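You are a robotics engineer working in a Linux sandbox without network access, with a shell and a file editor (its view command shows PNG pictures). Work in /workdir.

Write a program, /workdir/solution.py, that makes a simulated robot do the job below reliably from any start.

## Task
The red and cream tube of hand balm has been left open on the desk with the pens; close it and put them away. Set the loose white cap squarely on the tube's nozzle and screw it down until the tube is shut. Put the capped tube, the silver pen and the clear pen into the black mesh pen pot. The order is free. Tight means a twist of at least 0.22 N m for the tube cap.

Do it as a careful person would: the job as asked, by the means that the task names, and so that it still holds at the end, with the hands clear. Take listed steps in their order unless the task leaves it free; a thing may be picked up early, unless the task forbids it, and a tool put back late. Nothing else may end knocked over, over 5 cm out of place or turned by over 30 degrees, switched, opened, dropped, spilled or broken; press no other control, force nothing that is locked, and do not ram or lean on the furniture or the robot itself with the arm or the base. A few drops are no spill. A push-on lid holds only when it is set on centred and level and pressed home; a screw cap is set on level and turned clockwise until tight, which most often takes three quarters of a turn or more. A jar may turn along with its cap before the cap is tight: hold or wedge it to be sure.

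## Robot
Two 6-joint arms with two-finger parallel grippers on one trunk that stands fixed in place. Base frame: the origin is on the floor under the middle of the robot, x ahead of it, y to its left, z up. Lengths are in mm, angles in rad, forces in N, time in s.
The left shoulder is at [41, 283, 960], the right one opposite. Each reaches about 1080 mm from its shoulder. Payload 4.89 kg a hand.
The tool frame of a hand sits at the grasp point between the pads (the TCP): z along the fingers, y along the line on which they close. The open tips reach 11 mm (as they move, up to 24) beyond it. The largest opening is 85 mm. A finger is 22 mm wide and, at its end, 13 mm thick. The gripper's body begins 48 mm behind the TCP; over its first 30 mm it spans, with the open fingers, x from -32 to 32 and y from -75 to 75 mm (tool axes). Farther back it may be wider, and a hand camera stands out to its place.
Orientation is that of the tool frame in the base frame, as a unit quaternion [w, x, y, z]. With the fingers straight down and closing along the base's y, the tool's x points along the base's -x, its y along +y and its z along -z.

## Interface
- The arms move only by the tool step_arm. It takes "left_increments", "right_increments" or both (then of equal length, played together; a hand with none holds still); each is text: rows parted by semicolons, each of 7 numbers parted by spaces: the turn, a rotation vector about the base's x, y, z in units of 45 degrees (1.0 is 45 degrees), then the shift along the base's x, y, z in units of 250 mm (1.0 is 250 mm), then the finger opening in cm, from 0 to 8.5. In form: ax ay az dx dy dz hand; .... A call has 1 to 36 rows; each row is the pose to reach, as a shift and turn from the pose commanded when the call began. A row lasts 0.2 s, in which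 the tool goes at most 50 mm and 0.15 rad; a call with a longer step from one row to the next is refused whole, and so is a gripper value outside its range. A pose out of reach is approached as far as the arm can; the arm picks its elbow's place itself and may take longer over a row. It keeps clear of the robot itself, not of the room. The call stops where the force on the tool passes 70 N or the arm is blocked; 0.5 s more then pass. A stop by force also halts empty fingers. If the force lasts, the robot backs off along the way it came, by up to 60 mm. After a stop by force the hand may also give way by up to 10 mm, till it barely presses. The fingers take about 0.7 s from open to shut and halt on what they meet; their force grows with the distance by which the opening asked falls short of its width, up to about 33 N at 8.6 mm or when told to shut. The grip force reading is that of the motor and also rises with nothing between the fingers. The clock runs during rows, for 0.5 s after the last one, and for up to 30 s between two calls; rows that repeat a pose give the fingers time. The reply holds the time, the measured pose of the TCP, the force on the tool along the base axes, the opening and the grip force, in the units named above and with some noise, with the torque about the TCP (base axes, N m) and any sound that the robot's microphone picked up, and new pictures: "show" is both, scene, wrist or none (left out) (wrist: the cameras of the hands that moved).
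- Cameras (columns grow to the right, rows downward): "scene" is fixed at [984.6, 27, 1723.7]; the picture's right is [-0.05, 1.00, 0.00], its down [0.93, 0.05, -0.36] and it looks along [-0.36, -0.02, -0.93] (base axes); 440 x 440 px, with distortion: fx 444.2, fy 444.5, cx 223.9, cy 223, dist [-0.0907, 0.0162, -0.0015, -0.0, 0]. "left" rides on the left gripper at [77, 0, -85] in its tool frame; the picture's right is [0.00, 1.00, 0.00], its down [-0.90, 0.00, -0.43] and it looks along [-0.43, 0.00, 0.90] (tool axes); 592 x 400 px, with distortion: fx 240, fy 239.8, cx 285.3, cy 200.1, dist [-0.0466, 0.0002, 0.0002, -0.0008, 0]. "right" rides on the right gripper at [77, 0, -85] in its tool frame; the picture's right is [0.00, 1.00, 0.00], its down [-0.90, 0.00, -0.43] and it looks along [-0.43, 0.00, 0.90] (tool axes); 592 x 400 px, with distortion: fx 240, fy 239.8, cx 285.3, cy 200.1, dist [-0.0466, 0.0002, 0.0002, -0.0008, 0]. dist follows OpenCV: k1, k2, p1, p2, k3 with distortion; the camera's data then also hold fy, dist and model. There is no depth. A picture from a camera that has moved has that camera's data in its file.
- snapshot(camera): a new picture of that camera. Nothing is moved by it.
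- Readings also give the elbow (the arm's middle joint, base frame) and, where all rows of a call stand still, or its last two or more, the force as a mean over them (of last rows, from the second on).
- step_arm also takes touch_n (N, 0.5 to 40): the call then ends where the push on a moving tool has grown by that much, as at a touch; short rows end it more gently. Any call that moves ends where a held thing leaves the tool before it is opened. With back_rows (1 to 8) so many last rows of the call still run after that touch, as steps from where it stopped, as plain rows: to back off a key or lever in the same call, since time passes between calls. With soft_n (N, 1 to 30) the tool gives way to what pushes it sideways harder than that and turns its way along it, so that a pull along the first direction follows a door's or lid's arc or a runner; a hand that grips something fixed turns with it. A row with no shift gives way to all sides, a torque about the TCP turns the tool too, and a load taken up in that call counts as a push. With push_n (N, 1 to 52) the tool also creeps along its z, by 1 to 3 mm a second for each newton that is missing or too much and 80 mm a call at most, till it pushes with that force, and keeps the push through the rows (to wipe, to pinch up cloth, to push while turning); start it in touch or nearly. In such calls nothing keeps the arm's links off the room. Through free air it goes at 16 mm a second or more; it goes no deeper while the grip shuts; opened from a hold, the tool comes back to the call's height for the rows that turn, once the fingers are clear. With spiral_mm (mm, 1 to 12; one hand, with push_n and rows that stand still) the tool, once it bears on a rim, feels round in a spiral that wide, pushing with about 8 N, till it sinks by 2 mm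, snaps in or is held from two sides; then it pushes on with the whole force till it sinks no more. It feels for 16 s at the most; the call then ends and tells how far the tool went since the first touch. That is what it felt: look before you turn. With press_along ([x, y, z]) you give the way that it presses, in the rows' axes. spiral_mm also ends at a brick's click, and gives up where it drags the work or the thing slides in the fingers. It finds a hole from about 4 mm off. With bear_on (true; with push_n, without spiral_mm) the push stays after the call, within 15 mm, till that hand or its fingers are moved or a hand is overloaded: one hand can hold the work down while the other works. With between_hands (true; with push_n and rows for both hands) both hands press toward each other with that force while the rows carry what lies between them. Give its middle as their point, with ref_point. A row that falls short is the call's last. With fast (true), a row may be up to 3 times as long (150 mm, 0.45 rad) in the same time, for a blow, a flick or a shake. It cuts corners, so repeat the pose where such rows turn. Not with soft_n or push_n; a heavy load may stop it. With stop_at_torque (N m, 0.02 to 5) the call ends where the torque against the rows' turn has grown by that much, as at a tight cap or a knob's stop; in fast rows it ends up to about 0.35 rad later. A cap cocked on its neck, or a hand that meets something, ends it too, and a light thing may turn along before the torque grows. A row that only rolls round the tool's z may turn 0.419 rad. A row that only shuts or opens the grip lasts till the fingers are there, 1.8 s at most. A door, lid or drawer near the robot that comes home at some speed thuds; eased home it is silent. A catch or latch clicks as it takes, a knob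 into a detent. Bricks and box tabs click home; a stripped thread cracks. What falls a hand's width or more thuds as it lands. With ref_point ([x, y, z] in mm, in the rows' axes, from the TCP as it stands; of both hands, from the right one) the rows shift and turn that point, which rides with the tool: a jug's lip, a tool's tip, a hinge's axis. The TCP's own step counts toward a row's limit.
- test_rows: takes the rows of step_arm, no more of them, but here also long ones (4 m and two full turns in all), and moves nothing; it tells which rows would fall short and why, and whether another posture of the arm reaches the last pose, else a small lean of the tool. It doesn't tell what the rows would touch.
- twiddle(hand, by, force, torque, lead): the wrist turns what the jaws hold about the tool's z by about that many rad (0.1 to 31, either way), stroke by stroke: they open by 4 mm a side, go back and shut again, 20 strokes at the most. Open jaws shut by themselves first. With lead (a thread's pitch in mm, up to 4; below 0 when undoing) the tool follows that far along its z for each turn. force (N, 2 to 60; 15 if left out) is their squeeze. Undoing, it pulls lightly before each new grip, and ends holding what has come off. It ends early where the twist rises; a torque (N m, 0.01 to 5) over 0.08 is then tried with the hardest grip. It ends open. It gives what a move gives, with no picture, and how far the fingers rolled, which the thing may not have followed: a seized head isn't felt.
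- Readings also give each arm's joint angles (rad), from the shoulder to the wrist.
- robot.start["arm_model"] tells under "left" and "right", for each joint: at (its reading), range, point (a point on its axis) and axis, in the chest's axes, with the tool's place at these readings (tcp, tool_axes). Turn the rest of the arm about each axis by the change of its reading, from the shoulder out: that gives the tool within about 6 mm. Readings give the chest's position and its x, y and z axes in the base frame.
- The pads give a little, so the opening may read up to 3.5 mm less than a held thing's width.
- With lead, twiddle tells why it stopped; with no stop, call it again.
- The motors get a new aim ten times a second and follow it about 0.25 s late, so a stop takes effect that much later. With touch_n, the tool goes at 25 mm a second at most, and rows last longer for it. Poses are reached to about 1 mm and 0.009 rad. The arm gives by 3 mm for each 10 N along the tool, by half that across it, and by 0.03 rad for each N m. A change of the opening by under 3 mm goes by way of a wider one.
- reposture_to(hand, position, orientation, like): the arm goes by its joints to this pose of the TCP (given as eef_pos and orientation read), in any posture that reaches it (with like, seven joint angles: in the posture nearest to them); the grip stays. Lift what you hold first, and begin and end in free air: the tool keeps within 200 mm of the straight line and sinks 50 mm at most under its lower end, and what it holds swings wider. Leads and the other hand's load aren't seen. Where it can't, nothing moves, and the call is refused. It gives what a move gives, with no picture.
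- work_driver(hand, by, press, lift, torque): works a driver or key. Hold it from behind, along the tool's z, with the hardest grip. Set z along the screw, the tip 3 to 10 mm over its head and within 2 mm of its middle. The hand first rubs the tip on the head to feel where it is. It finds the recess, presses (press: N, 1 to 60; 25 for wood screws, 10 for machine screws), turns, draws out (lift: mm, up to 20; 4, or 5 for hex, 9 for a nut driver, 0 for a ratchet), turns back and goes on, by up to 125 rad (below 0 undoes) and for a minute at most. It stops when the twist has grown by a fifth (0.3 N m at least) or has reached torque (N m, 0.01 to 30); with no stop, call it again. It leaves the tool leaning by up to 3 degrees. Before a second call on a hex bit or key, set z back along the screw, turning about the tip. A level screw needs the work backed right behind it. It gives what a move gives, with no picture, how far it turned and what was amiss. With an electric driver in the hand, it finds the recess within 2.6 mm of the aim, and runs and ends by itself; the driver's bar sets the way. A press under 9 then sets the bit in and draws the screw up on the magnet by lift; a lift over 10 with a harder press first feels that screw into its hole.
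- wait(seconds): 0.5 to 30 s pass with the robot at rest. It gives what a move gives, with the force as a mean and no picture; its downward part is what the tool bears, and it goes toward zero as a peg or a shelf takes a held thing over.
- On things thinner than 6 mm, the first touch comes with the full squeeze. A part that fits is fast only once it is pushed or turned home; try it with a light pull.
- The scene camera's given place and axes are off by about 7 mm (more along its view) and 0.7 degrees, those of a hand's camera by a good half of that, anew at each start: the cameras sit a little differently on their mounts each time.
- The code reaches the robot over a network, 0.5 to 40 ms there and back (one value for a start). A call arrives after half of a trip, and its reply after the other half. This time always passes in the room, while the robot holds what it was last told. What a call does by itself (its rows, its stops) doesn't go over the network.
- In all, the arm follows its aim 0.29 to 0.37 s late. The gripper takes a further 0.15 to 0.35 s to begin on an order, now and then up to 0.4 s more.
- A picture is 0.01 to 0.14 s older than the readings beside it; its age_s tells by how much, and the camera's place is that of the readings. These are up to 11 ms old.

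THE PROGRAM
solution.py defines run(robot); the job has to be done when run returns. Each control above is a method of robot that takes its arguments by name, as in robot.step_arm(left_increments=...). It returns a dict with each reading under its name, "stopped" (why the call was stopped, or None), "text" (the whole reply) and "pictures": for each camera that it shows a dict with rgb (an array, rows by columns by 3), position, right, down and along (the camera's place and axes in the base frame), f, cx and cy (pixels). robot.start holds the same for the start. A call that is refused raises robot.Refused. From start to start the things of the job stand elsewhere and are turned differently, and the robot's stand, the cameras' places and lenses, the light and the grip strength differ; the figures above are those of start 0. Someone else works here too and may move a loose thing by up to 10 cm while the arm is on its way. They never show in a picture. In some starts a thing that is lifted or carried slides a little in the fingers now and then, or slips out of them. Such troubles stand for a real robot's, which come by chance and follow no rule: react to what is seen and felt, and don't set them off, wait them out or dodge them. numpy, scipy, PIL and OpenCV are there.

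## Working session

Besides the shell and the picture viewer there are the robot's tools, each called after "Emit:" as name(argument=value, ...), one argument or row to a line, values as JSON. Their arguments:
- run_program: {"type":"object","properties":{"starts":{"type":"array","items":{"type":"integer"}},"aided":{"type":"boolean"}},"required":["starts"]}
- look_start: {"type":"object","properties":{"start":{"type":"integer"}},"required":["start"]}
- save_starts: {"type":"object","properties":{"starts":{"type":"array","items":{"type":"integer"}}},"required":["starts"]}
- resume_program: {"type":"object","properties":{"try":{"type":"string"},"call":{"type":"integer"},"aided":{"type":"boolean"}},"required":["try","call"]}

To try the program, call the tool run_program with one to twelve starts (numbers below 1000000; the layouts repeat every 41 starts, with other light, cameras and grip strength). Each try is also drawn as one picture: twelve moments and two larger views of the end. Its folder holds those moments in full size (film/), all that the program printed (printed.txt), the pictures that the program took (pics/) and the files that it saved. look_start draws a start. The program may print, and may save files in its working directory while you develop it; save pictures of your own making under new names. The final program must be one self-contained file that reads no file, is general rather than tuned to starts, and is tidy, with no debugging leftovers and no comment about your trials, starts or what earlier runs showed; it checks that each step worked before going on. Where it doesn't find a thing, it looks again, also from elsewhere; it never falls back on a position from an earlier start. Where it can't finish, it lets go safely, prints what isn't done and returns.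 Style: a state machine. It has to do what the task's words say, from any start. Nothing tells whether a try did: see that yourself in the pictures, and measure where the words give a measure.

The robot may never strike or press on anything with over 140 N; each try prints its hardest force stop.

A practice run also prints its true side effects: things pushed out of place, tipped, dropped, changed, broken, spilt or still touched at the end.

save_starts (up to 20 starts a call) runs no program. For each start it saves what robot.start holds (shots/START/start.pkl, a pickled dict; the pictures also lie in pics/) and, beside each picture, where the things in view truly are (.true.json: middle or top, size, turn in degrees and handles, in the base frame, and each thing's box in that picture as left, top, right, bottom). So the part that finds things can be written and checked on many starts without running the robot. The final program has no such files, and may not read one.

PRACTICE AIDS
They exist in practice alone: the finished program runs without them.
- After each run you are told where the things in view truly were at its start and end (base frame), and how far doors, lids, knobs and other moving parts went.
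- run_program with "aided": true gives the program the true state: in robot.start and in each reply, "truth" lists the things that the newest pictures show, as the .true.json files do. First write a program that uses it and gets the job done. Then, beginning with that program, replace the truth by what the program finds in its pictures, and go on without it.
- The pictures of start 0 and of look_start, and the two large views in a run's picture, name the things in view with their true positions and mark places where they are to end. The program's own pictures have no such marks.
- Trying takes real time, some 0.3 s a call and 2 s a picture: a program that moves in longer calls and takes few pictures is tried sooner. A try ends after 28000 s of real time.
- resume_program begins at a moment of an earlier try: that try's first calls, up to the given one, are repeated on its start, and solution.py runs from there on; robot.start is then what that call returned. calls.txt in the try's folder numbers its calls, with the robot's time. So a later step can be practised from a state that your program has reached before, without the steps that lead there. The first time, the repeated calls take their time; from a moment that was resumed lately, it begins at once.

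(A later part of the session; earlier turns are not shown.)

```bash
cd /workdir; cat src/00_head.py src/10_view.py src/30_room.py
```

```text
"""Cap the hand balm tube, then put it and both pens into the mesh pen pot.

The scene camera finds the things; the hand cameras, calibrated on the desk's grain, measure them from close by.
Every move is checked against a model of the arms and of the room before it is played. A state machine picks the
next step from what is seen, so a thing that was moved or has slipped is simply found and taken again.
Lengths are in mm and angles in degrees; joint angles and rotation vectors are in rad.
"""
import contextlib
import functools
import itertools
from dataclasses import dataclass, replace

import cv2
import numpy as np
from scipy import ndimage
from scipy.optimize import least_squares
from scipy.spatial.distance import cdist
from scipy.spatial.transform import Rotation

X, Y, Z = np.eye(3)
DOWN = np.diag([-1.0, 1.0, -1.0])           # fingers straight down, hand camera on the robot's side

# The things of the job.
COUNT = {"tube": 1, "cap": 1, "pen": 2}
CAP_RADIUS, CAP_HEIGHT = 12.0, 15.0
POT_RADIUS, POT_HEIGHT, POT_FLOOR = 40.0, 98.0, 3.0
PEN_RADIUS, PEN_LENGTH = 4.5, 153.0
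TUBE_SLOPE = 7.7                            # a lying tube rests on its seam and its shoulder
TUBE_TAIL, TUBE_SHOULDER = -43.0, 42.5      # along the tube's axis, from the middle of its body
TUBE_BANDS = (-32.3, -15.5, 15.0)           # red to cream, cream to red, red to cream
TUBE_LINE = 42.0                            # a dark line under the shoulder
NOZZLE_FOOT, NOZZLE_TOP, NOZZLE_RADIUS = 46.0, 53.7, 5.2
CAP_SET_ON, CAP_SHUT = 49.6, 46.2           # the cap's rim when it rests on the thread, and when it is shut
PITCH = 3.2                                 # of the thread
SNUG, TIGHT = 0.1, 0.22                     # N m
DESK_HEIGHT = 750.0                         # a first guess; the survey measures it


class Setback(Exception):
    """A step did not go as planned; the state machine recovers and looks again."""


# ---------------------------------------------------------------------------------------------------- geometry

def unit(v):
    return np.asarray(v, float) / np.linalg.norm(v, axis=-1, keepdims=True)


def cross(a, b):
    return np.array([a[1] * b[2] - a[2] * b[1], a[2] * b[0] - a[0] * b[2], a[0] * b[1] - a[1] * b[0]])


def turn(axis, degrees):
    return Rotation.from_rotvec(unit(axis) * np.radians(degrees)).as_matrix()


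def rotvec(R):
    return Rotation.from_matrix(R).as_rotvec()


def turned(a, b):
    """The angle between two orientations, in rad."""
    return np.arccos(np.clip(((a * b).sum() - 1) / 2, -1, 1))


def frame(z, x):
    """The axes, as columns, with this z and an x as near as possible to the given one."""
    z = unit(z)
    x = unit(x - z * (x @ z))
    return np.column_stack([x, cross(z, x), z])


def heading(degrees):
    return np.array([np.cos(np.radians(degrees)), np.sin(np.radians(degrees)), 0.0])


def bearing(v):
    return np.degrees(np.arctan2(v[1], v[0]))


def angle_between(a, b):
    return np.degrees(np.arccos(np.clip(unit(a) @ unit(b), -1, 1)))


def flat_distance(a, b):
    return np.linalg.norm((np.asarray(a) - b)[..., :2], axis=-1)


def grid(origin, u, v, us, vs):
    """Points origin + a u + b v, with a along the rows and b along the columns."""
    return origin + np.multiply.outer(us, u)[:, None] + np.multiply.outer(vs, v)[None]


def circle(centre, axes, radius, count):
    a = np.linspace(0, 2 * np.pi, count, endpoint=False)
    return centre + radius * (np.outer(np.cos(a), axes[:, 0]) + np.outer(np.sin(a), axes[:, 1]))


@dataclass(eq=False)
class Pose:
    p: np.ndarray
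    R: np.ndarray

    def __matmul__(self, other):
        return Pose(self.p + self.R @ other.p, self.R @ other.R)

    def inverse(self):
        return Pose(-self.R.T @ self.p, self.R.T)

    def apply(self, points):
        return self.p + np.asarray(points, float) @ self.R.T

    def shifted(self, by):
        return Pose(self.p + by, self.R)

    def nudged(self, x):
        """Shifted by x[:3] along its own axes and turned by x[3:] (degrees) about them."""
        return self @ Pose(np.array(x[:3], float), Rotation.from_rotvec(np.radians(x[3:])).as_matrix())

    @property
    def z(self):
        return self.R[:, 2]


# ---------------------------------------------------------------------------------------------------- pictures

class View:
    """A picture with its camera's pose, put right by the mount error (shift and turn in the camera's axes)."""
    FAR = 5000.0

    def __init__(self, picture, mount=np.zeros(6)):
        axes = frame(np.array(picture["along"], float), np.array(picture["right"], float))
        self.given = Pose(np.array(picture["position"], float), axes)
        self.pose = self.given.nudged(mount)
        self.K = np.array([[picture["f"], 0, picture["cx"]], [0, picture.get("fy", picture["f"]), picture["cy"]],
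                           [0, 0, 1]], float)
        self.dist = np.array(picture.get("dist", np.zeros(5)), float)
        rgb = np.asarray(picture["rgb"], np.float32)
        self.rgb = rgb * (45.0 / np.median(rgb[..., 1])) ** 0.5
        self.cover = np.full(rgb.shape[:2], 2 * self.FAR, np.float32)       # the depth of what blocks the view

    def hide(self, solids=(), balls=()):
        """Mark what is covered by convex solids, given by their corners, and by spheres."""
        discs = [circle(ball[:3], frame(ball[:3] - self.pose.p, self.pose.R[:, 0]), ball[3], 12) for ball in balls]
        for corners in [*solids, *discs]:
            depth = self.depth(corners).min()
            if depth > 10:
                hull = cv2.convexHull(np.int32(np.round(self.project(corners))))
                self.cover = np.minimum(self.cover, cv2.fillConvexPoly(self.cover.copy(), hull, depth))

    def depth(self, points):
        return (points - self.pose.p) @ self.pose.z

    def project(self, points):
        q = (np.asarray(points, float) - self.pose.p) @ self.pose.R
        depth = np.maximum(q[..., 2], 1e-3)
        x, y = np.clip(q[..., 0] / depth, -1.9, 1.9), np.clip(q[..., 1] / depth, -1.9, 1.9)
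        k1, k2, p1, p2, k3 = self.dist
        r = np.minimum(x * x + y * y, 3.6)
        gain = 1 + r * (k1 + r * (k2 + r * k3))
        u = x * gain + 2 * p1 * x * y + p2 * (r + 2 * x * x)
        v = y * gain + p1 * (r + 2 * y * y) + 2 * p2 * x * y
        return np.stack([self.K[0, 0] * u + self.K[0, 2], self.K[1, 1] * v + self.K[1, 2]], -1)

    def rays(self, pixels):
        """Directions in the camera's own axes."""
        flat = cv2.undistortPoints(np.asarray(pixels, float).reshape(-1, 1, 2), self.K, self.dist).reshape(-1, 2)
        return np.column_stack([flat, np.ones(len(flat))])

    def colours(self, pixels, depth=FAR):
        """The colours at a 2-D array of pixels, and where the view is free down to that depth."""
        u, v = pixels[..., 0].astype(np.float32), pixels[..., 1].astype(np.float32)
        seen = cv2.remap(self.cover, u, v, cv2.INTER_NEAREST, borderValue=0) > depth
        return cv2.remap(self.rgb, u, v, cv2.INTER_LINEAR, borderMode=cv2.BORDER_REPLICATE), seen

    def sample(self, points):
        return self.colours(self.project(points))


def log_colours(rgb):
    return np.moveaxis(np.log(rgb + 8.0), -1, 0)


def lightness(rgb):
    """High on white and cream, low on wood, red and black."""
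    _, g, b = log_colours(rgb)
    return (g + b) / 2


def greyness(rgb):
    """Near 0 on white, grey and black, well under 0 on wood."""
    r, _, b = log_colours(rgb)
    return b - r


def crimson(rgb):
    """High on the tube's red, near 0 on wood and on grey."""
    r, g, b = log_colours(rgb)
    return r + b - 2 * g


def meet_plane(pose, rays, height):
    d = rays @ pose.R.T
    return pose.p + d * ((height - pose.p[2]) / d[:, 2])[:, None]


def grain(view, points, scale):
    """The desk's fine texture at these points as an 8-bit picture, and where it is well inside the view."""
    rgb, seen = view.sample(points)
    level = cv2.GaussianBlur(np.log(rgb.sum(-1) + 20), (0, 0), scale)
    detail = level - cv2.GaussianBlur(level, (0, 0), 7)
    detail /= np.sqrt(cv2.GaussianBlur(detail ** 2, (0, 0), 10)) + 0.02
    return np.clip(128 + 60 * detail, 0, 255).astype(np.uint8), ndimage.binary_erosion(seen, iterations=12)


def match_grain(a, b, points, scale=1.2):
    """Rays of views a and b that meet at the same spots of the desk; points is a grid on its surface."""
    (first, inside_a), (second, inside_b) = grain(a, points, scale), grain(b, points, scale)
    inside = (inside_a & inside_b).astype(np.uint8)
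    corners = cv2.goodFeaturesToTrack(first, 250, 0.02, 9, mask=inside, blockSize=9)
    if corners is None:
        return np.zeros((0, 3)), np.zeros((0, 3))
    there, found, _ = cv2.calcOpticalFlowPyrLK(first, second, corners, None, winSize=(25, 25), maxLevel=2)
    back, _, _ = cv2.calcOpticalFlowPyrLK(second, first, there, None, winSize=(25, 25), maxLevel=2)
    good = (found.ravel() == 1) & (np.linalg.norm(back - corners, axis=-1).ravel() < 0.4)
    if not good.any():
        return np.zeros((0, 3)), np.zeros((0, 3))
    du, dv = points[0, 1] - points[0, 0], points[1, 0] - points[0, 0]
    spots = [points[0, 0] + np.outer(c[good, 0, 0], du) + np.outer(c[good, 0, 1], dv) for c in (corners, there)]
    return a.rays(a.project(spots[0])), b.rays(b.project(spots[1]))


def calibrate(views, hands, centre, height):
    """The mount errors of the hand cameras and the desk's height that make all views agree on the desk's grain.

    hands[i] is 0 or 1 and tells which camera took views[i]. Returns the two mounts, the height and the misfit.
    """
    x = np.r_[np.zeros(12), height]
    spread = np.r_[np.tile([4, 4, 4, 0.4, 0.4, 0.4], 2), 30]
    for softness in (1.5, 0.5, 0.35):
        points = grid(np.r_[centre[:2], x[12]], X, Y, np.arange(-170, 190.0), np.arange(-260, 260.0))
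        pairs = [(i, j, *match_grain(views[i], views[j], points))
                 for i, j in itertools.combinations(range(len(views)), 2)
                 if hands[i] == hands[j] or j - i == hands.count(0)]

        def misfit(x):
            poses = [v.given.nudged(x[6 * h:6 * h + 6]) for v, h in zip(views, hands)]
            gaps = [(meet_plane(poses[i], a, x[12]) - meet_plane(poses[j], b, x[12]))[:, :2].ravel()
                    for i, j, a, b in pairs]
            return np.concatenate(gaps + [0.5 * (x - np.r_[np.zeros(12), height]) / spread])

        fit = least_squares(misfit, x, loss="cauchy", f_scale=softness, x_scale=spread, max_nfev=25)
        x = fit.x
        for view, hand in zip(views, hands):
            view.pose = view.given.nudged(x[6 * hand:6 * hand + 6])
    return x[:6], x[6:12], x[12], np.median(np.abs(fit.fun))


def align_scene(scene, views, centre):
    """The scene camera's mount error, from the desk's grain as the calibrated hand views show it."""
    mount, spread = np.zeros(6), np.array([7, 7, 12, 0.7, 0.7, 0.7])
    points = grid(centre, X, Y, np.arange(-190, 220.0, 1.6), np.arange(-330, 330.0, 1.6))
    for softness in (3.0, 1.0, 0.7):
        pairs = [(view, *match_grain(scene, view, points, scale=1.6)) for view in views]
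        rays = np.vstack([a for _, a, _ in pairs])
        spots = np.vstack([meet_plane(view.pose, b, centre[2]) for view, _, b in pairs])

        def misfit(x):
            return np.r_[(meet_plane(scene.given.nudged(x), rays, centre[2]) - spots)[:, :2].ravel(), x / spread]

        mount = least_squares(misfit, mount, loss="cauchy", f_scale=softness, x_scale=spread, max_nfev=25).x
        scene.pose = scene.given.nudged(mount)
    return mount


# ---------------------------------------------------------------------------------------------------- the room

@dataclass(eq=False)
class Thing:
    """A thing of the job. The z of its pose runs to the nozzle, the pen's button, the cap's top or the pot's rim."""
    kind: str
    pose: Pose
    level: float = 0.0          # the height of what it lies on, or last lay on
    length: float = 0.0         # pens only
    capped: bool = False        # the tube only
    score: float = 0.0          # how well the picture matched

    @property
    def p(self):
        return self.pose.p

    @property
    def axis(self):
        return self.pose.z

    @property
    def lies(self):
        return abs(self.axis[2]) < 0.5

    @property
    def upright(self):
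        return self.axis[2] > 0.5

    def at(self, along):
        return self.p + np.multiply.outer(along, self.axis)

    def under(self, along=0.0):
        return np.r_[self.at(along)[:2], self.level]

    def moved(self, pose):
        return replace(self, pose=pose)

    def balls(self):
        """Spheres (x, y, z, radius) that cover the thing."""
        if self.kind == "pen":
            return spheres(self.at(np.linspace(-0.5, 0.5, 21) * self.length), PEN_RADIUS + 1)
        if self.kind == "cap":
            return spheres(self.at([0.0]), CAP_RADIUS + 2)
        if self.kind == "pot":
            wall = [circle(self.at(h), self.pose.R, POT_RADIUS - 6, 16) for h in np.linspace(8, POT_HEIGHT - 6, 7)]
            return spheres(np.vstack(wall), 8.0)
        along = np.linspace(TUBE_TAIL + 3, TUBE_SHOULDER + 6, 10)
        width, depth = tube_section(along)
        radius = np.maximum(depth, 4)
        side = np.outer(width - radius, self.pose.R[:, 0])
        return np.vstack([spheres(self.at(along) + k * side, radius) for k in (-1, 0, 1)])


def spheres(centres, radius):
    return np.column_stack([centres, np.broadcast_to(radius, len(centres))])


def tube_section(along):
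    """Half the width and half the thickness of the tube's body at this place on its axis."""
    ends = [TUBE_TAIL, TUBE_SHOULDER]
    return np.interp(along, ends, [18.0, 11.5]), np.interp(along, ends, [1.0, 11.5])


def lying(kind, place, yaw, level, **details):
    """A thing that lies on this level with its axis toward this bearing."""
    height = {"pen": PEN_RADIUS, "tube": 6.3, "cap": CAP_RADIUS}[kind]
    slope = np.radians(TUBE_SLOPE if kind == "tube" else 0)
    axes = frame(heading(yaw) * np.cos(slope) + Z * np.sin(slope), heading(yaw + 90))
    return Thing(kind, Pose(np.r_[place[:2], level + height], axes), level, **details)


def cap_on(tube):
    """The cap as it sits on the shut tube."""
    return Thing("cap", tube.pose.shifted((CAP_SHUT + CAP_HEIGHT / 2) * tube.axis), tube.level)


def rim_height(cap, tube):
    """Where the cap's rim is on the tube's axis."""
    return (cap.at(-CAP_HEIGHT / 2) - tube.p) @ tube.axis


def standing(kind, place, level):
    return Thing(kind, Pose(np.r_[place[:2], level + {"cap": CAP_HEIGHT / 2, "pot": 0}[kind]], np.eye(3)), level)


class Room:
    """The furniture, placed by the desk's origin (on its front edge), and the things last seen on the desk."""

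    # Boxes: middle (x, y), yaw, size (x, y), bottom and top, all from the desk's origin.
    FURNITURE = np.array([
        [400, 0, 0, 800, 1800, -60, 0],         # desk top
        [152, -403, 32, 326, 216, 0, 20],       # closed laptop
        [155, 583, 43, 286, 384, 0, 22],        # open laptop
        [385, -179, -10, 180, 200, 0, 3],       # mouse pad
        [382, -160, 15, 115, 70, 0, 40],        # mouse
        [455, 12, 0, 120, 190, 0, 50],          # audio interface
        [351, 220, 0, 82, 82, 0, 8],            # note pad
        [440, 315, 0, 130, 270, 0, 15],         # hub and cables
        [330, 435, 0, 116, 100, 0, 15],         # plugs
        [271, 694, 43, 90, 380, 0, 260],        # the open laptop's screen
        [600, 0, 0, 376, 1800, 60, 155],        # shelf
        [600, 0, 0, 290, 1800, 0, 520],         # monitor
        [399, -376, -22, 230, 180, 110, 520],   # loudspeaker
    ], float)
    FLAT = slice(1, 7)          # what hides the wood, and so tells where the desk is
    BEDS = [1, 3]               # what a thing can be picked up from

    def __init__(self, origin):
        self.origin = np.array(origin, float)
        self.things = []            # on the desk
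        self.stowed = []            # in the pot
        self.phantoms = []          # seen from afar, but not from close by
        self.pot = None
        self.wary = True            # the cap and the open tube are carried round the pot, not over it

    @property
    def desk(self):
        return self.origin[2]

    def update(self, old, new):
        """Put a thing on the desk in the place of another; either may be None. The pot takes along what is in it."""
        if (old or new).kind != "pot":
            self.things = [thing for thing in self.things if thing is not old] + ([new] if new else [])
        elif new:
            self.stowed = [thing.moved(thing.pose.shifted(new.p - self.pot.p)) for thing in self.stowed]
            self.pot = new

    def take(self, thing):
        """A hand has this thing; so it is not in the pot, if it was thought to be."""
        self.update(thing, None)
        self.phantoms = []
        alike = [other for other in self.stowed if other.kind == thing.kind]
        if len(alike) >= COUNT[thing.kind]:
            self.stowed = [other for other in self.stowed if other is not alike[-1]]

    @contextlib.contextmanager
    def supposing(self, old, new):
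        before = self.things, self.stowed, self.pot
        self.update(old, new)
        try:
            yield
        finally:
            self.things, self.stowed, self.pot = before

    def find(self, kind):
        return [thing for thing in self.things if thing.kind == kind]

    def missing(self):
        """The kinds of things that are not all accounted for."""
        kinds = [thing.kind for thing in self.things + self.stowed]
        kinds += ["cap"] * any(thing.capped for thing in self.things + self.stowed)
        return [kind for kind, count in COUNT.items() if kinds.count(kind) < count]

    def pot_hull(self):
        """Corners of a solid that covers the pot and whatever may stick out of it."""
        rings = [(0, POT_RADIUS), (POT_HEIGHT, POT_RADIUS + 2)]
        rings += [(PEN_LENGTH + 8, POT_RADIUS + 25)] * any(thing.kind == "pen" for thing in self.stowed)
        return np.vstack([circle(self.pot.at(height), np.eye(3), radius, 16) for height, radius in rings])

    @staticmethod
    def box_distances(points, boxes):
        """Signed distances from points, given from the desk's origin, to each of the boxes (last axis)."""
        x, y, yaw, size_x, size_y, bottom, top = boxes.T
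        dx, dy, z = points[..., :1] - x, points[..., 1:2] - y, points[..., 2:3]
        c, s = np.cos(np.radians(yaw)), np.sin(np.radians(yaw))
        gaps = np.stack([np.abs(c * dx + s * dy) - size_x / 2, np.abs(c * dy - s * dx) - size_y / 2,
                         np.maximum(bottom - z, z - top)])
        return np.linalg.norm(np.maximum(gaps, 0), axis=0) + np.minimum(gaps.max(0), 0)

    def from_clutter(self, points, but=()):
        """How far these places on the desk are from the clutter that stands on it."""
        local = (np.asarray(points, float) - self.origin) * [1, 1, 0] + Z
        return self.box_distances(local, np.delete(self.FURNITURE, [0, *but], 0)).min(-1)

    def level(self, points):
        """The height on which a thing lies at these places: that of the desk, or of flat clutter."""
        local, beds = (np.asarray(points, float) - self.origin) * [1, 1, 0] + Z, self.FURNITURE[self.BEDS]
        return self.desk + ((self.box_distances(local, beds) < 0) * beds[:, 6]).max(-1)

    def from_edge(self, points):
        return np.asarray(points)[..., 0] - self.origin[0]

    def pot_distance(self, points, height=POT_HEIGHT):
        side, top = flat_distance(points, self.pot.p) - POT_RADIUS - 1, points[..., 2] - self.desk - height
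        return np.hypot(np.maximum(side, 0), np.maximum(top, 0)) + np.minimum(np.maximum(side, top), 0)

    def clearance(self, balls, but=(), others=np.zeros((0, 4))):
        """The least gap from these spheres to the furniture, to the things (except `but`) and to other spheres."""
        points, radii = balls[:, :3], balls[:, 3]
        gaps = self.box_distances(points - self.origin, self.FURNITURE).min(-1)
        if self.pot and self.pot not in but:
            gaps = np.minimum(gaps, self.pot_distance(points))
        others = np.vstack([others] + [thing.balls() for thing in self.things + self.stowed if thing not in but])
        reach = others[:, 3:] + radii.max() + 30
        near = others[((others[:, :3] > points.min(0) - reach) & (others[:, :3] < points.max(0) + reach)).all(1)]
        if len(near):
            gaps = np.minimum(gaps, (cdist(points, near[:, :3]) - near[:, 3]).min(1))
        return (gaps - radii).min()
```

```bash
cd /workdir; cat src/40_arm.py src/45_move.py
```

```text
# ---------------------------------------------------------------------------------------------------- the arms

CAMERA = np.array([77.0, 0.0, -85.0])       # in the tool's axes


def tip_reach(opening):
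    """How far the fingertips stand out beyond the TCP."""
    return np.sqrt(57.0 ** 2 - (opening / 2 - 6) ** 2) - 32.8


def hand_boxes(opening):
    """Boxes (low and high corner, tool axes) that cover the fingers and the gripper's body."""
    w, tip = opening / 2, tip_reach(opening)
    finger = [((-11, w, tip - 40), (11, w + 13, tip)), ((-18, w, tip - 70), (18, w + 36, tip - 38)),
              ((-12, 50, -50), (12, 75, -28))]
    mirrored = [((a[0], -b[1], a[2]), (b[0], -a[1], b[2])) for a, b in finger]
    return finger + mirrored + [((-32, -75, -85), (32, 75, -48))]


@functools.lru_cache(None)
def hand_balls(opening):
    """Points on the hand and on its camera, as spheres without a radius."""
    parts = []
    for low, high in hand_boxes(opening) + [((54, -20, -108), (100, 20, -62))]:
        steps = [np.linspace(a, b, int(np.ceil((b - a) / 14)) + 1) for a, b in zip(low, high)]
        points = np.array(list(itertools.product(*steps)))
        parts.append(points[((points == low) | (points == high)).any(1)])
    return spheres(np.vstack(parts), 0.0)


def carried(pose, balls):
    return spheres(pose.apply(balls[:, :3]), balls[:, 3])


class Kinematics:
    """One arm's joints. The right arm is the left one mirrored."""
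    SHOULDER = np.array([60.0, 420.0, 960.0])
    UPPER, FORE, WRIST_1, WRIST_2, TOOL = 425.0, 392.0, 134.0, 100.0, 242.1
    LOW = np.array([-2.9, -1.6, 0.15, -1.1, 0.17, -3.0])      # inside the limits, and off the singular poses
    HIGH = np.array([2.9, 1.9, 2.8, 4.7, 2.9, 3.0])

    def __init__(self, side):
        self.mirror = np.array([1.0, side, 1.0])
        self.shoulder = self.SHOULDER * self.mirror

    def mirrored(self, pose):
        return Pose(pose.p * self.mirror, pose.R * np.outer(self.mirror, self.mirror))

    @staticmethod
    def plane(swing):
        """The way out along the arm, and the axis of its shoulder, elbow and first wrist joint."""
        return np.array([np.cos(swing), -np.sin(swing), 0]), np.array([np.sin(swing), np.cos(swing), 0])

    def joints(self, pose, limits=True):
        """The joint angles that reach this pose, or None."""
        pose = self.mirrored(pose)
        x, z = pose.R[:, 0], pose.z
        wrist = pose.p - self.TOOL * z - self.SHOULDER
        swing = -np.arctan2(wrist[1], wrist[0]) - np.arcsin(min(self.WRIST_1 / np.hypot(*wrist[:2]), 1))
        out, side = self.plane(swing)
        pitch = np.arctan2(-z @ out, -z[2])
        link = out * np.cos(pitch) - Z * np.sin(pitch)
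        far, high = (wrist - self.WRIST_2 * link) @ np.column_stack([out, Z])
        cosine = (far ** 2 + high ** 2 - self.UPPER ** 2 - self.FORE ** 2) / (2 * self.UPPER * self.FORE)
        elbow = np.arccos(np.clip(cosine, -1, 1))
        lift = np.arctan2(far, high) - np.arctan2(self.FORE * np.sin(elbow), self.UPPER + self.FORE * np.cos(elbow))
        q = np.array([swing, lift, elbow, lift + elbow - pitch, np.arccos(np.clip(-z @ side, -1, 1)),
                      np.arctan2(x @ cross(z, link), -x @ link)])
        return q if not limits or ((q > self.LOW) & (q < self.HIGH)).all() else None

    def chain(self, q):
        """The elbow, the three wrist joints and the tool's pose."""
        out, side = self.plane(q[0])
        pitch = q[1] + q[2] - q[3]
        link = out * np.cos(pitch) - Z * np.sin(pitch)
        z = np.sin(q[4]) * (-out * np.sin(pitch) - Z * np.cos(pitch)) - np.cos(q[4]) * side
        x = np.sin(q[5]) * cross(z, link) - np.cos(q[5]) * link
        steps = [self.SHOULDER + self.UPPER * (out * np.sin(q[1]) + Z * np.cos(q[1])),
                 self.FORE * (out * np.sin(q[1] + q[2]) + Z * np.cos(q[1] + q[2])),
                 -self.WRIST_1 * side, self.WRIST_2 * link, self.TOOL * z]
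        places = np.cumsum(steps, 0)
        return places[:4] * self.mirror, self.mirrored(Pose(places[4], np.column_stack([x, cross(z, x), z])))

    def link_balls(self, q):
        """Spheres that cover the forearm, the wrist and the hand's housing."""
        (elbow, first, second, third), tool = self.chain(q)
        runs = [(elbow, first, 9, 55), (first + 0.1 * (first - second), second, 4, 58),
                (second + 0.2 * (second - third), third, 4, 54),
                (third - 20 * tool.z, tool.p - 105 * tool.z, 7, np.linspace(56, 49, 7))]
        return np.vstack([spheres(np.linspace(a, b, count), radius) for a, b, count, radius in runs])

    def line(self, a, b, step=26.0, spin=0.12):
        """Poses from a to b, one for each row: the TCP goes straight, and the tool turns as the joints would."""
        start, end = self.joints(a, limits=False), self.joints(b, limits=False)
        count = 1
        while True:
            poses = [a] + [Pose(a.p + t * (b.p - a.p), self.chain(start + t * (end - start))[1].R)
                           for t in np.arange(1, count) / count] + [b]
            need = max(max(np.linalg.norm(v.p - u.p) / step, turned(u.R, v.R) / spin)
                       for u, v in zip(poses, poses[1:]))
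            if need <= 1:
                return poses[1:]
            count = max(count + 1, int(np.ceil(count * need)))


ROWS = 22                   # in one call
HOVER = 45.0                # a load is carried this high, and the hand looks once more from this far over a grasp


class Arm(Kinematics):
    """One arm with its hand, what it holds, and its moves."""
    MARGIN = 15.0

    def __init__(self, body, name, side):
        super().__init__(side)
        self.body, self.name = body, name
        self.grip = 85.0            # the opening that is asked for
        self.load = None            # the held thing, in the tool's axes
        self.rest = None            # a pose of the hand in which that thing is on the desk
        self.home = Pose(np.array([480.0, 330.0 * side, 1080.0]), DOWN)

    @property
    def other(self):
        return self.body.right if self is self.body.left else self.body.left

    @property
    def pose(self):
        w, x, y, z = self.body.readings[self.name + "_orientation"]
        return Pose(np.array(self.body.readings[self.name + "_eef_pos"], float),
                    Rotation.from_quat([x, y, z, w]).as_matrix())

    @property
    def opening(self):
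        return self.body.readings[self.name + "_gripper_width"]

    @property
    def held(self):
        """The held thing where it is now."""
        return self.load.moved(self.pose @ self.load.pose)

    @property
    def holds(self):
        return self.load is not None and self.opening > 4

    def check_grip(self):
        if not self.holds:
            raise Setback(f"the {self.load.kind} has slipped out")

    def hold(self, thing):
        self.load = thing.moved(self.pose.inverse() @ thing.pose)

    # ------------------------------------------------------------------------------------------ planning

    def stance(self, pose=None, opening=None, load=None):
        """The arm at a pose, by default as it is now."""
        if pose is None:
            return Stance(self, self.pose, self.opening, self.load)
        return Stance(self, pose, self.opening if opening is None else opening, load)

    def route(self, start, goal, but=(), beside=None, detours=0):
        """The rows of a short way from one stance to a pose that keeps clear of everything, or None.

        It tries a few plain ways to leave either end, and so many detours that are drawn by lot.
        """
        room, beside, lot = self.body.room, (beside or self.other.stance()).balls(), np.random.default_rng(0)

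        def gap(pose):
            return replace(start, pose=pose).gap(but, beside)

        ends = [(start.pose.p, np.nan_to_num(gap(start.pose), neginf=0)), (goal.p, gap(goal))]

        def clear(pose):
            return gap(pose) >= min(self.MARGIN, *(g - 1.5 + 0.15 * np.linalg.norm(pose.p - p) for p, g in ends))

        def ways_out(pose):
            inward = unit((self.shoulder - pose.p) * [1, 1, 0])
            up, back, off = map(pose.shifted, (45 * Z, -70 * pose.z, 200 * Z + 130 * inward))
            further = [pose.shifted(by) for by in (110 * Z, -150 * pose.z, 110 * Z + 70 * inward)]
            further += [up.nudged(lot.normal(0, [45, 45, 45, 12, 12, 12])) for _ in range(detours)]
            ways = [[up], [back], [off], [up, off], *([p] for p in further)]
            return [[]] + [way for way in ways if min(map(gap, way)) > self.MARGIN / 2]

        @functools.lru_cache(None)
        def leg(a, b):
            poses = self.line(a, b)
            return poses if all(map(clear, poses[len(poses) // 2:] + poses[:len(poses) // 2])) else None

        @functools.lru_cache(None)
        def cost(a, b):
            """A leg's length, with a surcharge where a load that slipped could bounce off the desk."""
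            length = np.linalg.norm(b.p - a.p) + 30 * turned(a.R, b.R)
            if not start.load:
                return length
            places = np.linspace(a.apply(start.load.p), b.apply(start.load.p), 7)
            spare = room.from_edge(places) - 20 - 0.6 * (places[:, 2] - room.desk)
            return length * (1 + 10 * np.mean(1 - np.tanh(spare / 40)))

        def best(firsts, middles, lasts):
            ways = [[start.pose, *a, *m, *b[::-1], goal] for a, m, b in itertools.product(firsts, middles, lasts)]
            for way in sorted(ways, key=lambda way: sum(cost(a, b) for a, b in zip(way, way[1:]))):
                legs = list(zip(way, way[1:]))
                if all(leg(a, b) for a, b in [legs[0], legs[-1], *legs[1:-1]]):
                    return [pose for a, b in legs for pose in leg(a, b) + [b]]
            return None

        if ends[1][1] < 0:
            return None
        return best([[]], [[]] + self.rising_ways(start, goal), [[]]) \
            or best(ways_out(start.pose), [[]] if start.load else [[], [self.home]], ways_out(goal))

    @staticmethod
    def rising_ways(start, goal):
        """Ways for a load to get up to a higher goal: at once, or else under the goal or beside it."""
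        if not start.load:
            return []
        low, high = (replace(start, pose=pose).held.balls()[:, 2].min() for pose in (start.pose, goal))
        rise, besides = (high - low) * Z, [100 * heading(yaw) for yaw in range(-135, 136, 45)]
        ways = [[goal.shifted(beside - rise), goal.shifted(beside)] for beside in besides]
        ways += [[start.pose.shifted(rise + part * (goal.p - start.pose.p) * [1, 1, 0])] for part in (0, 0.25, 0.5)]
        return ways + [[goal.shifted(-rise)]] if rise[2] > 30 else []

    # ------------------------------------------------------------------------------------------ moving

    def play(self, poses, **options):
        """Run these poses as rows. Returns why they were stopped, or None."""
        base = self.pose
        for first in range(0, len(poses), ROWS):
            part = poses[first:first + ROWS]
            rows = [(*rotvec(p.R @ base.R.T) / (np.pi / 4), *(p.p - base.p) / 250, self.grip / 10) for p in part]
            text = "; ".join(" ".join(f"{value:.5f}" for value in row) for row in rows)
            stopped = self.body.call("step_arm", **{self.name + "_increments": text}, **options)["stopped"]
            if stopped:
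                return stopped
            base = part[-1]
        return None

    def follow(self, poses):
        stopped = self.play(poses + poses[-1:] * 2)
        if stopped:
            raise Setback(f"the {self.name} hand was stopped: {stopped}")
        if np.linalg.norm(self.pose.p - poses[-1].p) > 12:
            raise Setback(f"the {self.name} hand fell short of its aim")

    def go(self, goal, but=()):
        """Travel to a pose by a way that is clear."""
        if np.linalg.norm(self.pose.p - goal.p) > 2 or turned(self.pose.R, goal.R) > 0.01:
            poses = self.route(self.stance(), goal, but) or self.route(self.stance(), goal, but, detours=70)
            if poses is None:
                raise Setback(f"the {self.name} hand has no clear way")
            self.follow(poses)

    def slide(self, goal, step=20.0):
        """A short straight move that its planner has checked."""
        self.follow(self.line(self.pose, goal, step))

    def settle(self, goal, tolerance=0.5):
        """A short straight move, repeated until the reading agrees."""
        for _ in range(3):
            if np.linalg.norm(self.pose.p - goal.p) < tolerance and turned(self.pose.R, goal.R) < 0.006:
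                return
            self.slide(goal)

    def feel(self, shift, force, step=2.0):
        """Creep by this shift. Returns whether the hand touched something on the way."""
        stopped = self.play(self.line(self.pose, self.pose.shifted(shift), step), touch_n=force)
        if stopped and "force on the tool" not in stopped:
            raise Setback(f"the {self.name} hand was stopped: {stopped}")
        return bool(stopped)

    def fingers(self, opening):
        self.grip = opening
        self.play([self.pose] * 3)

    def clasp(self, thing, widths):
        """Shut the fingers on a thing, and check that they feel its width."""
        self.fingers(0.0)
        log("grip", self.opening)  #DEV
        if not widths[0] < self.opening < widths[1]:
            raise Setback(f"the {self.name} fingers missed the {thing.kind}")
        self.hold(thing)

    def release(self, opening):
        self.load = None
        self.fingers(opening)


@dataclass
class Stance:
    """An arm as it stands, or might stand."""
    arm: Arm
    pose: Pose
    opening: float
    load: Thing = None

    @property
    def held(self):
        return self.load.moved(self.pose @ self.load.pose)

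    def shifted(self, by):
        return replace(self, pose=self.pose.shifted(by))

    def balls(self):
        parts = [self.arm.link_balls(self.arm.joints(self.pose, limits=False)),
                 carried(self.pose, hand_balls(round(min(self.opening, 85))))]
        return np.vstack(parts + ([carried(self.pose, self.load.balls())] if self.load else []))

    def gap(self, but=(), beside=np.zeros((0, 4))):
        """The least gap to the room (except the things in `but`) and to the spheres beside; -inf if out of reach.

        A load also has to stay inside the desk's edge, and the cap or the open tube off the pot, lest it slip.
        """
        if self.arm.joints(self.pose) is None:
            return -np.inf
        room = self.arm.body.room
        gap = room.clearance(self.balls(), but, beside)
        if self.load:
            place = self.pose.apply(self.load.p)
            gap = min(gap, room.from_edge(place) - 15)
            if room.wary and self.load.kind in ("cap", "tube") and not self.load.capped:
                gap = min(gap, flat_distance(place, room.pot.p) - POT_RADIUS - 15)
        return gap


class Body:
    """The robot's controls, its newest readings and its cameras."""

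    def __init__(self, robot):
        self.robot = robot
        self.readings = dict(robot.start)
        self.left, self.right = Arm(self, "left", 1), Arm(self, "right", -1)
        self.mounts = {camera: np.zeros(6) for camera in ("scene", "left", "right")}
        self.room = None

    def call(self, control, **arguments):
        try:
            reply = getattr(self.robot, control)(**arguments)
        except self.robot.Refused as refusal:
            raise Setback(f"{control} was refused: {refusal}") from refusal
        self.readings.update(reply)
        return reply

    def view(self, camera):
        """A new picture, with the parts of it marked that the arms cover."""
        view = View(self.call("snapshot", camera=camera)["pictures"][camera], self.mounts[camera])
        for arm in (self.left, self.right):
            solids = [arm.pose.apply(list(itertools.product(*zip(*box)))) for box in hand_boxes(arm.opening)]
            view.hide(solids, arm.link_balls(arm.joints(arm.pose, limits=False)))
        return view
```

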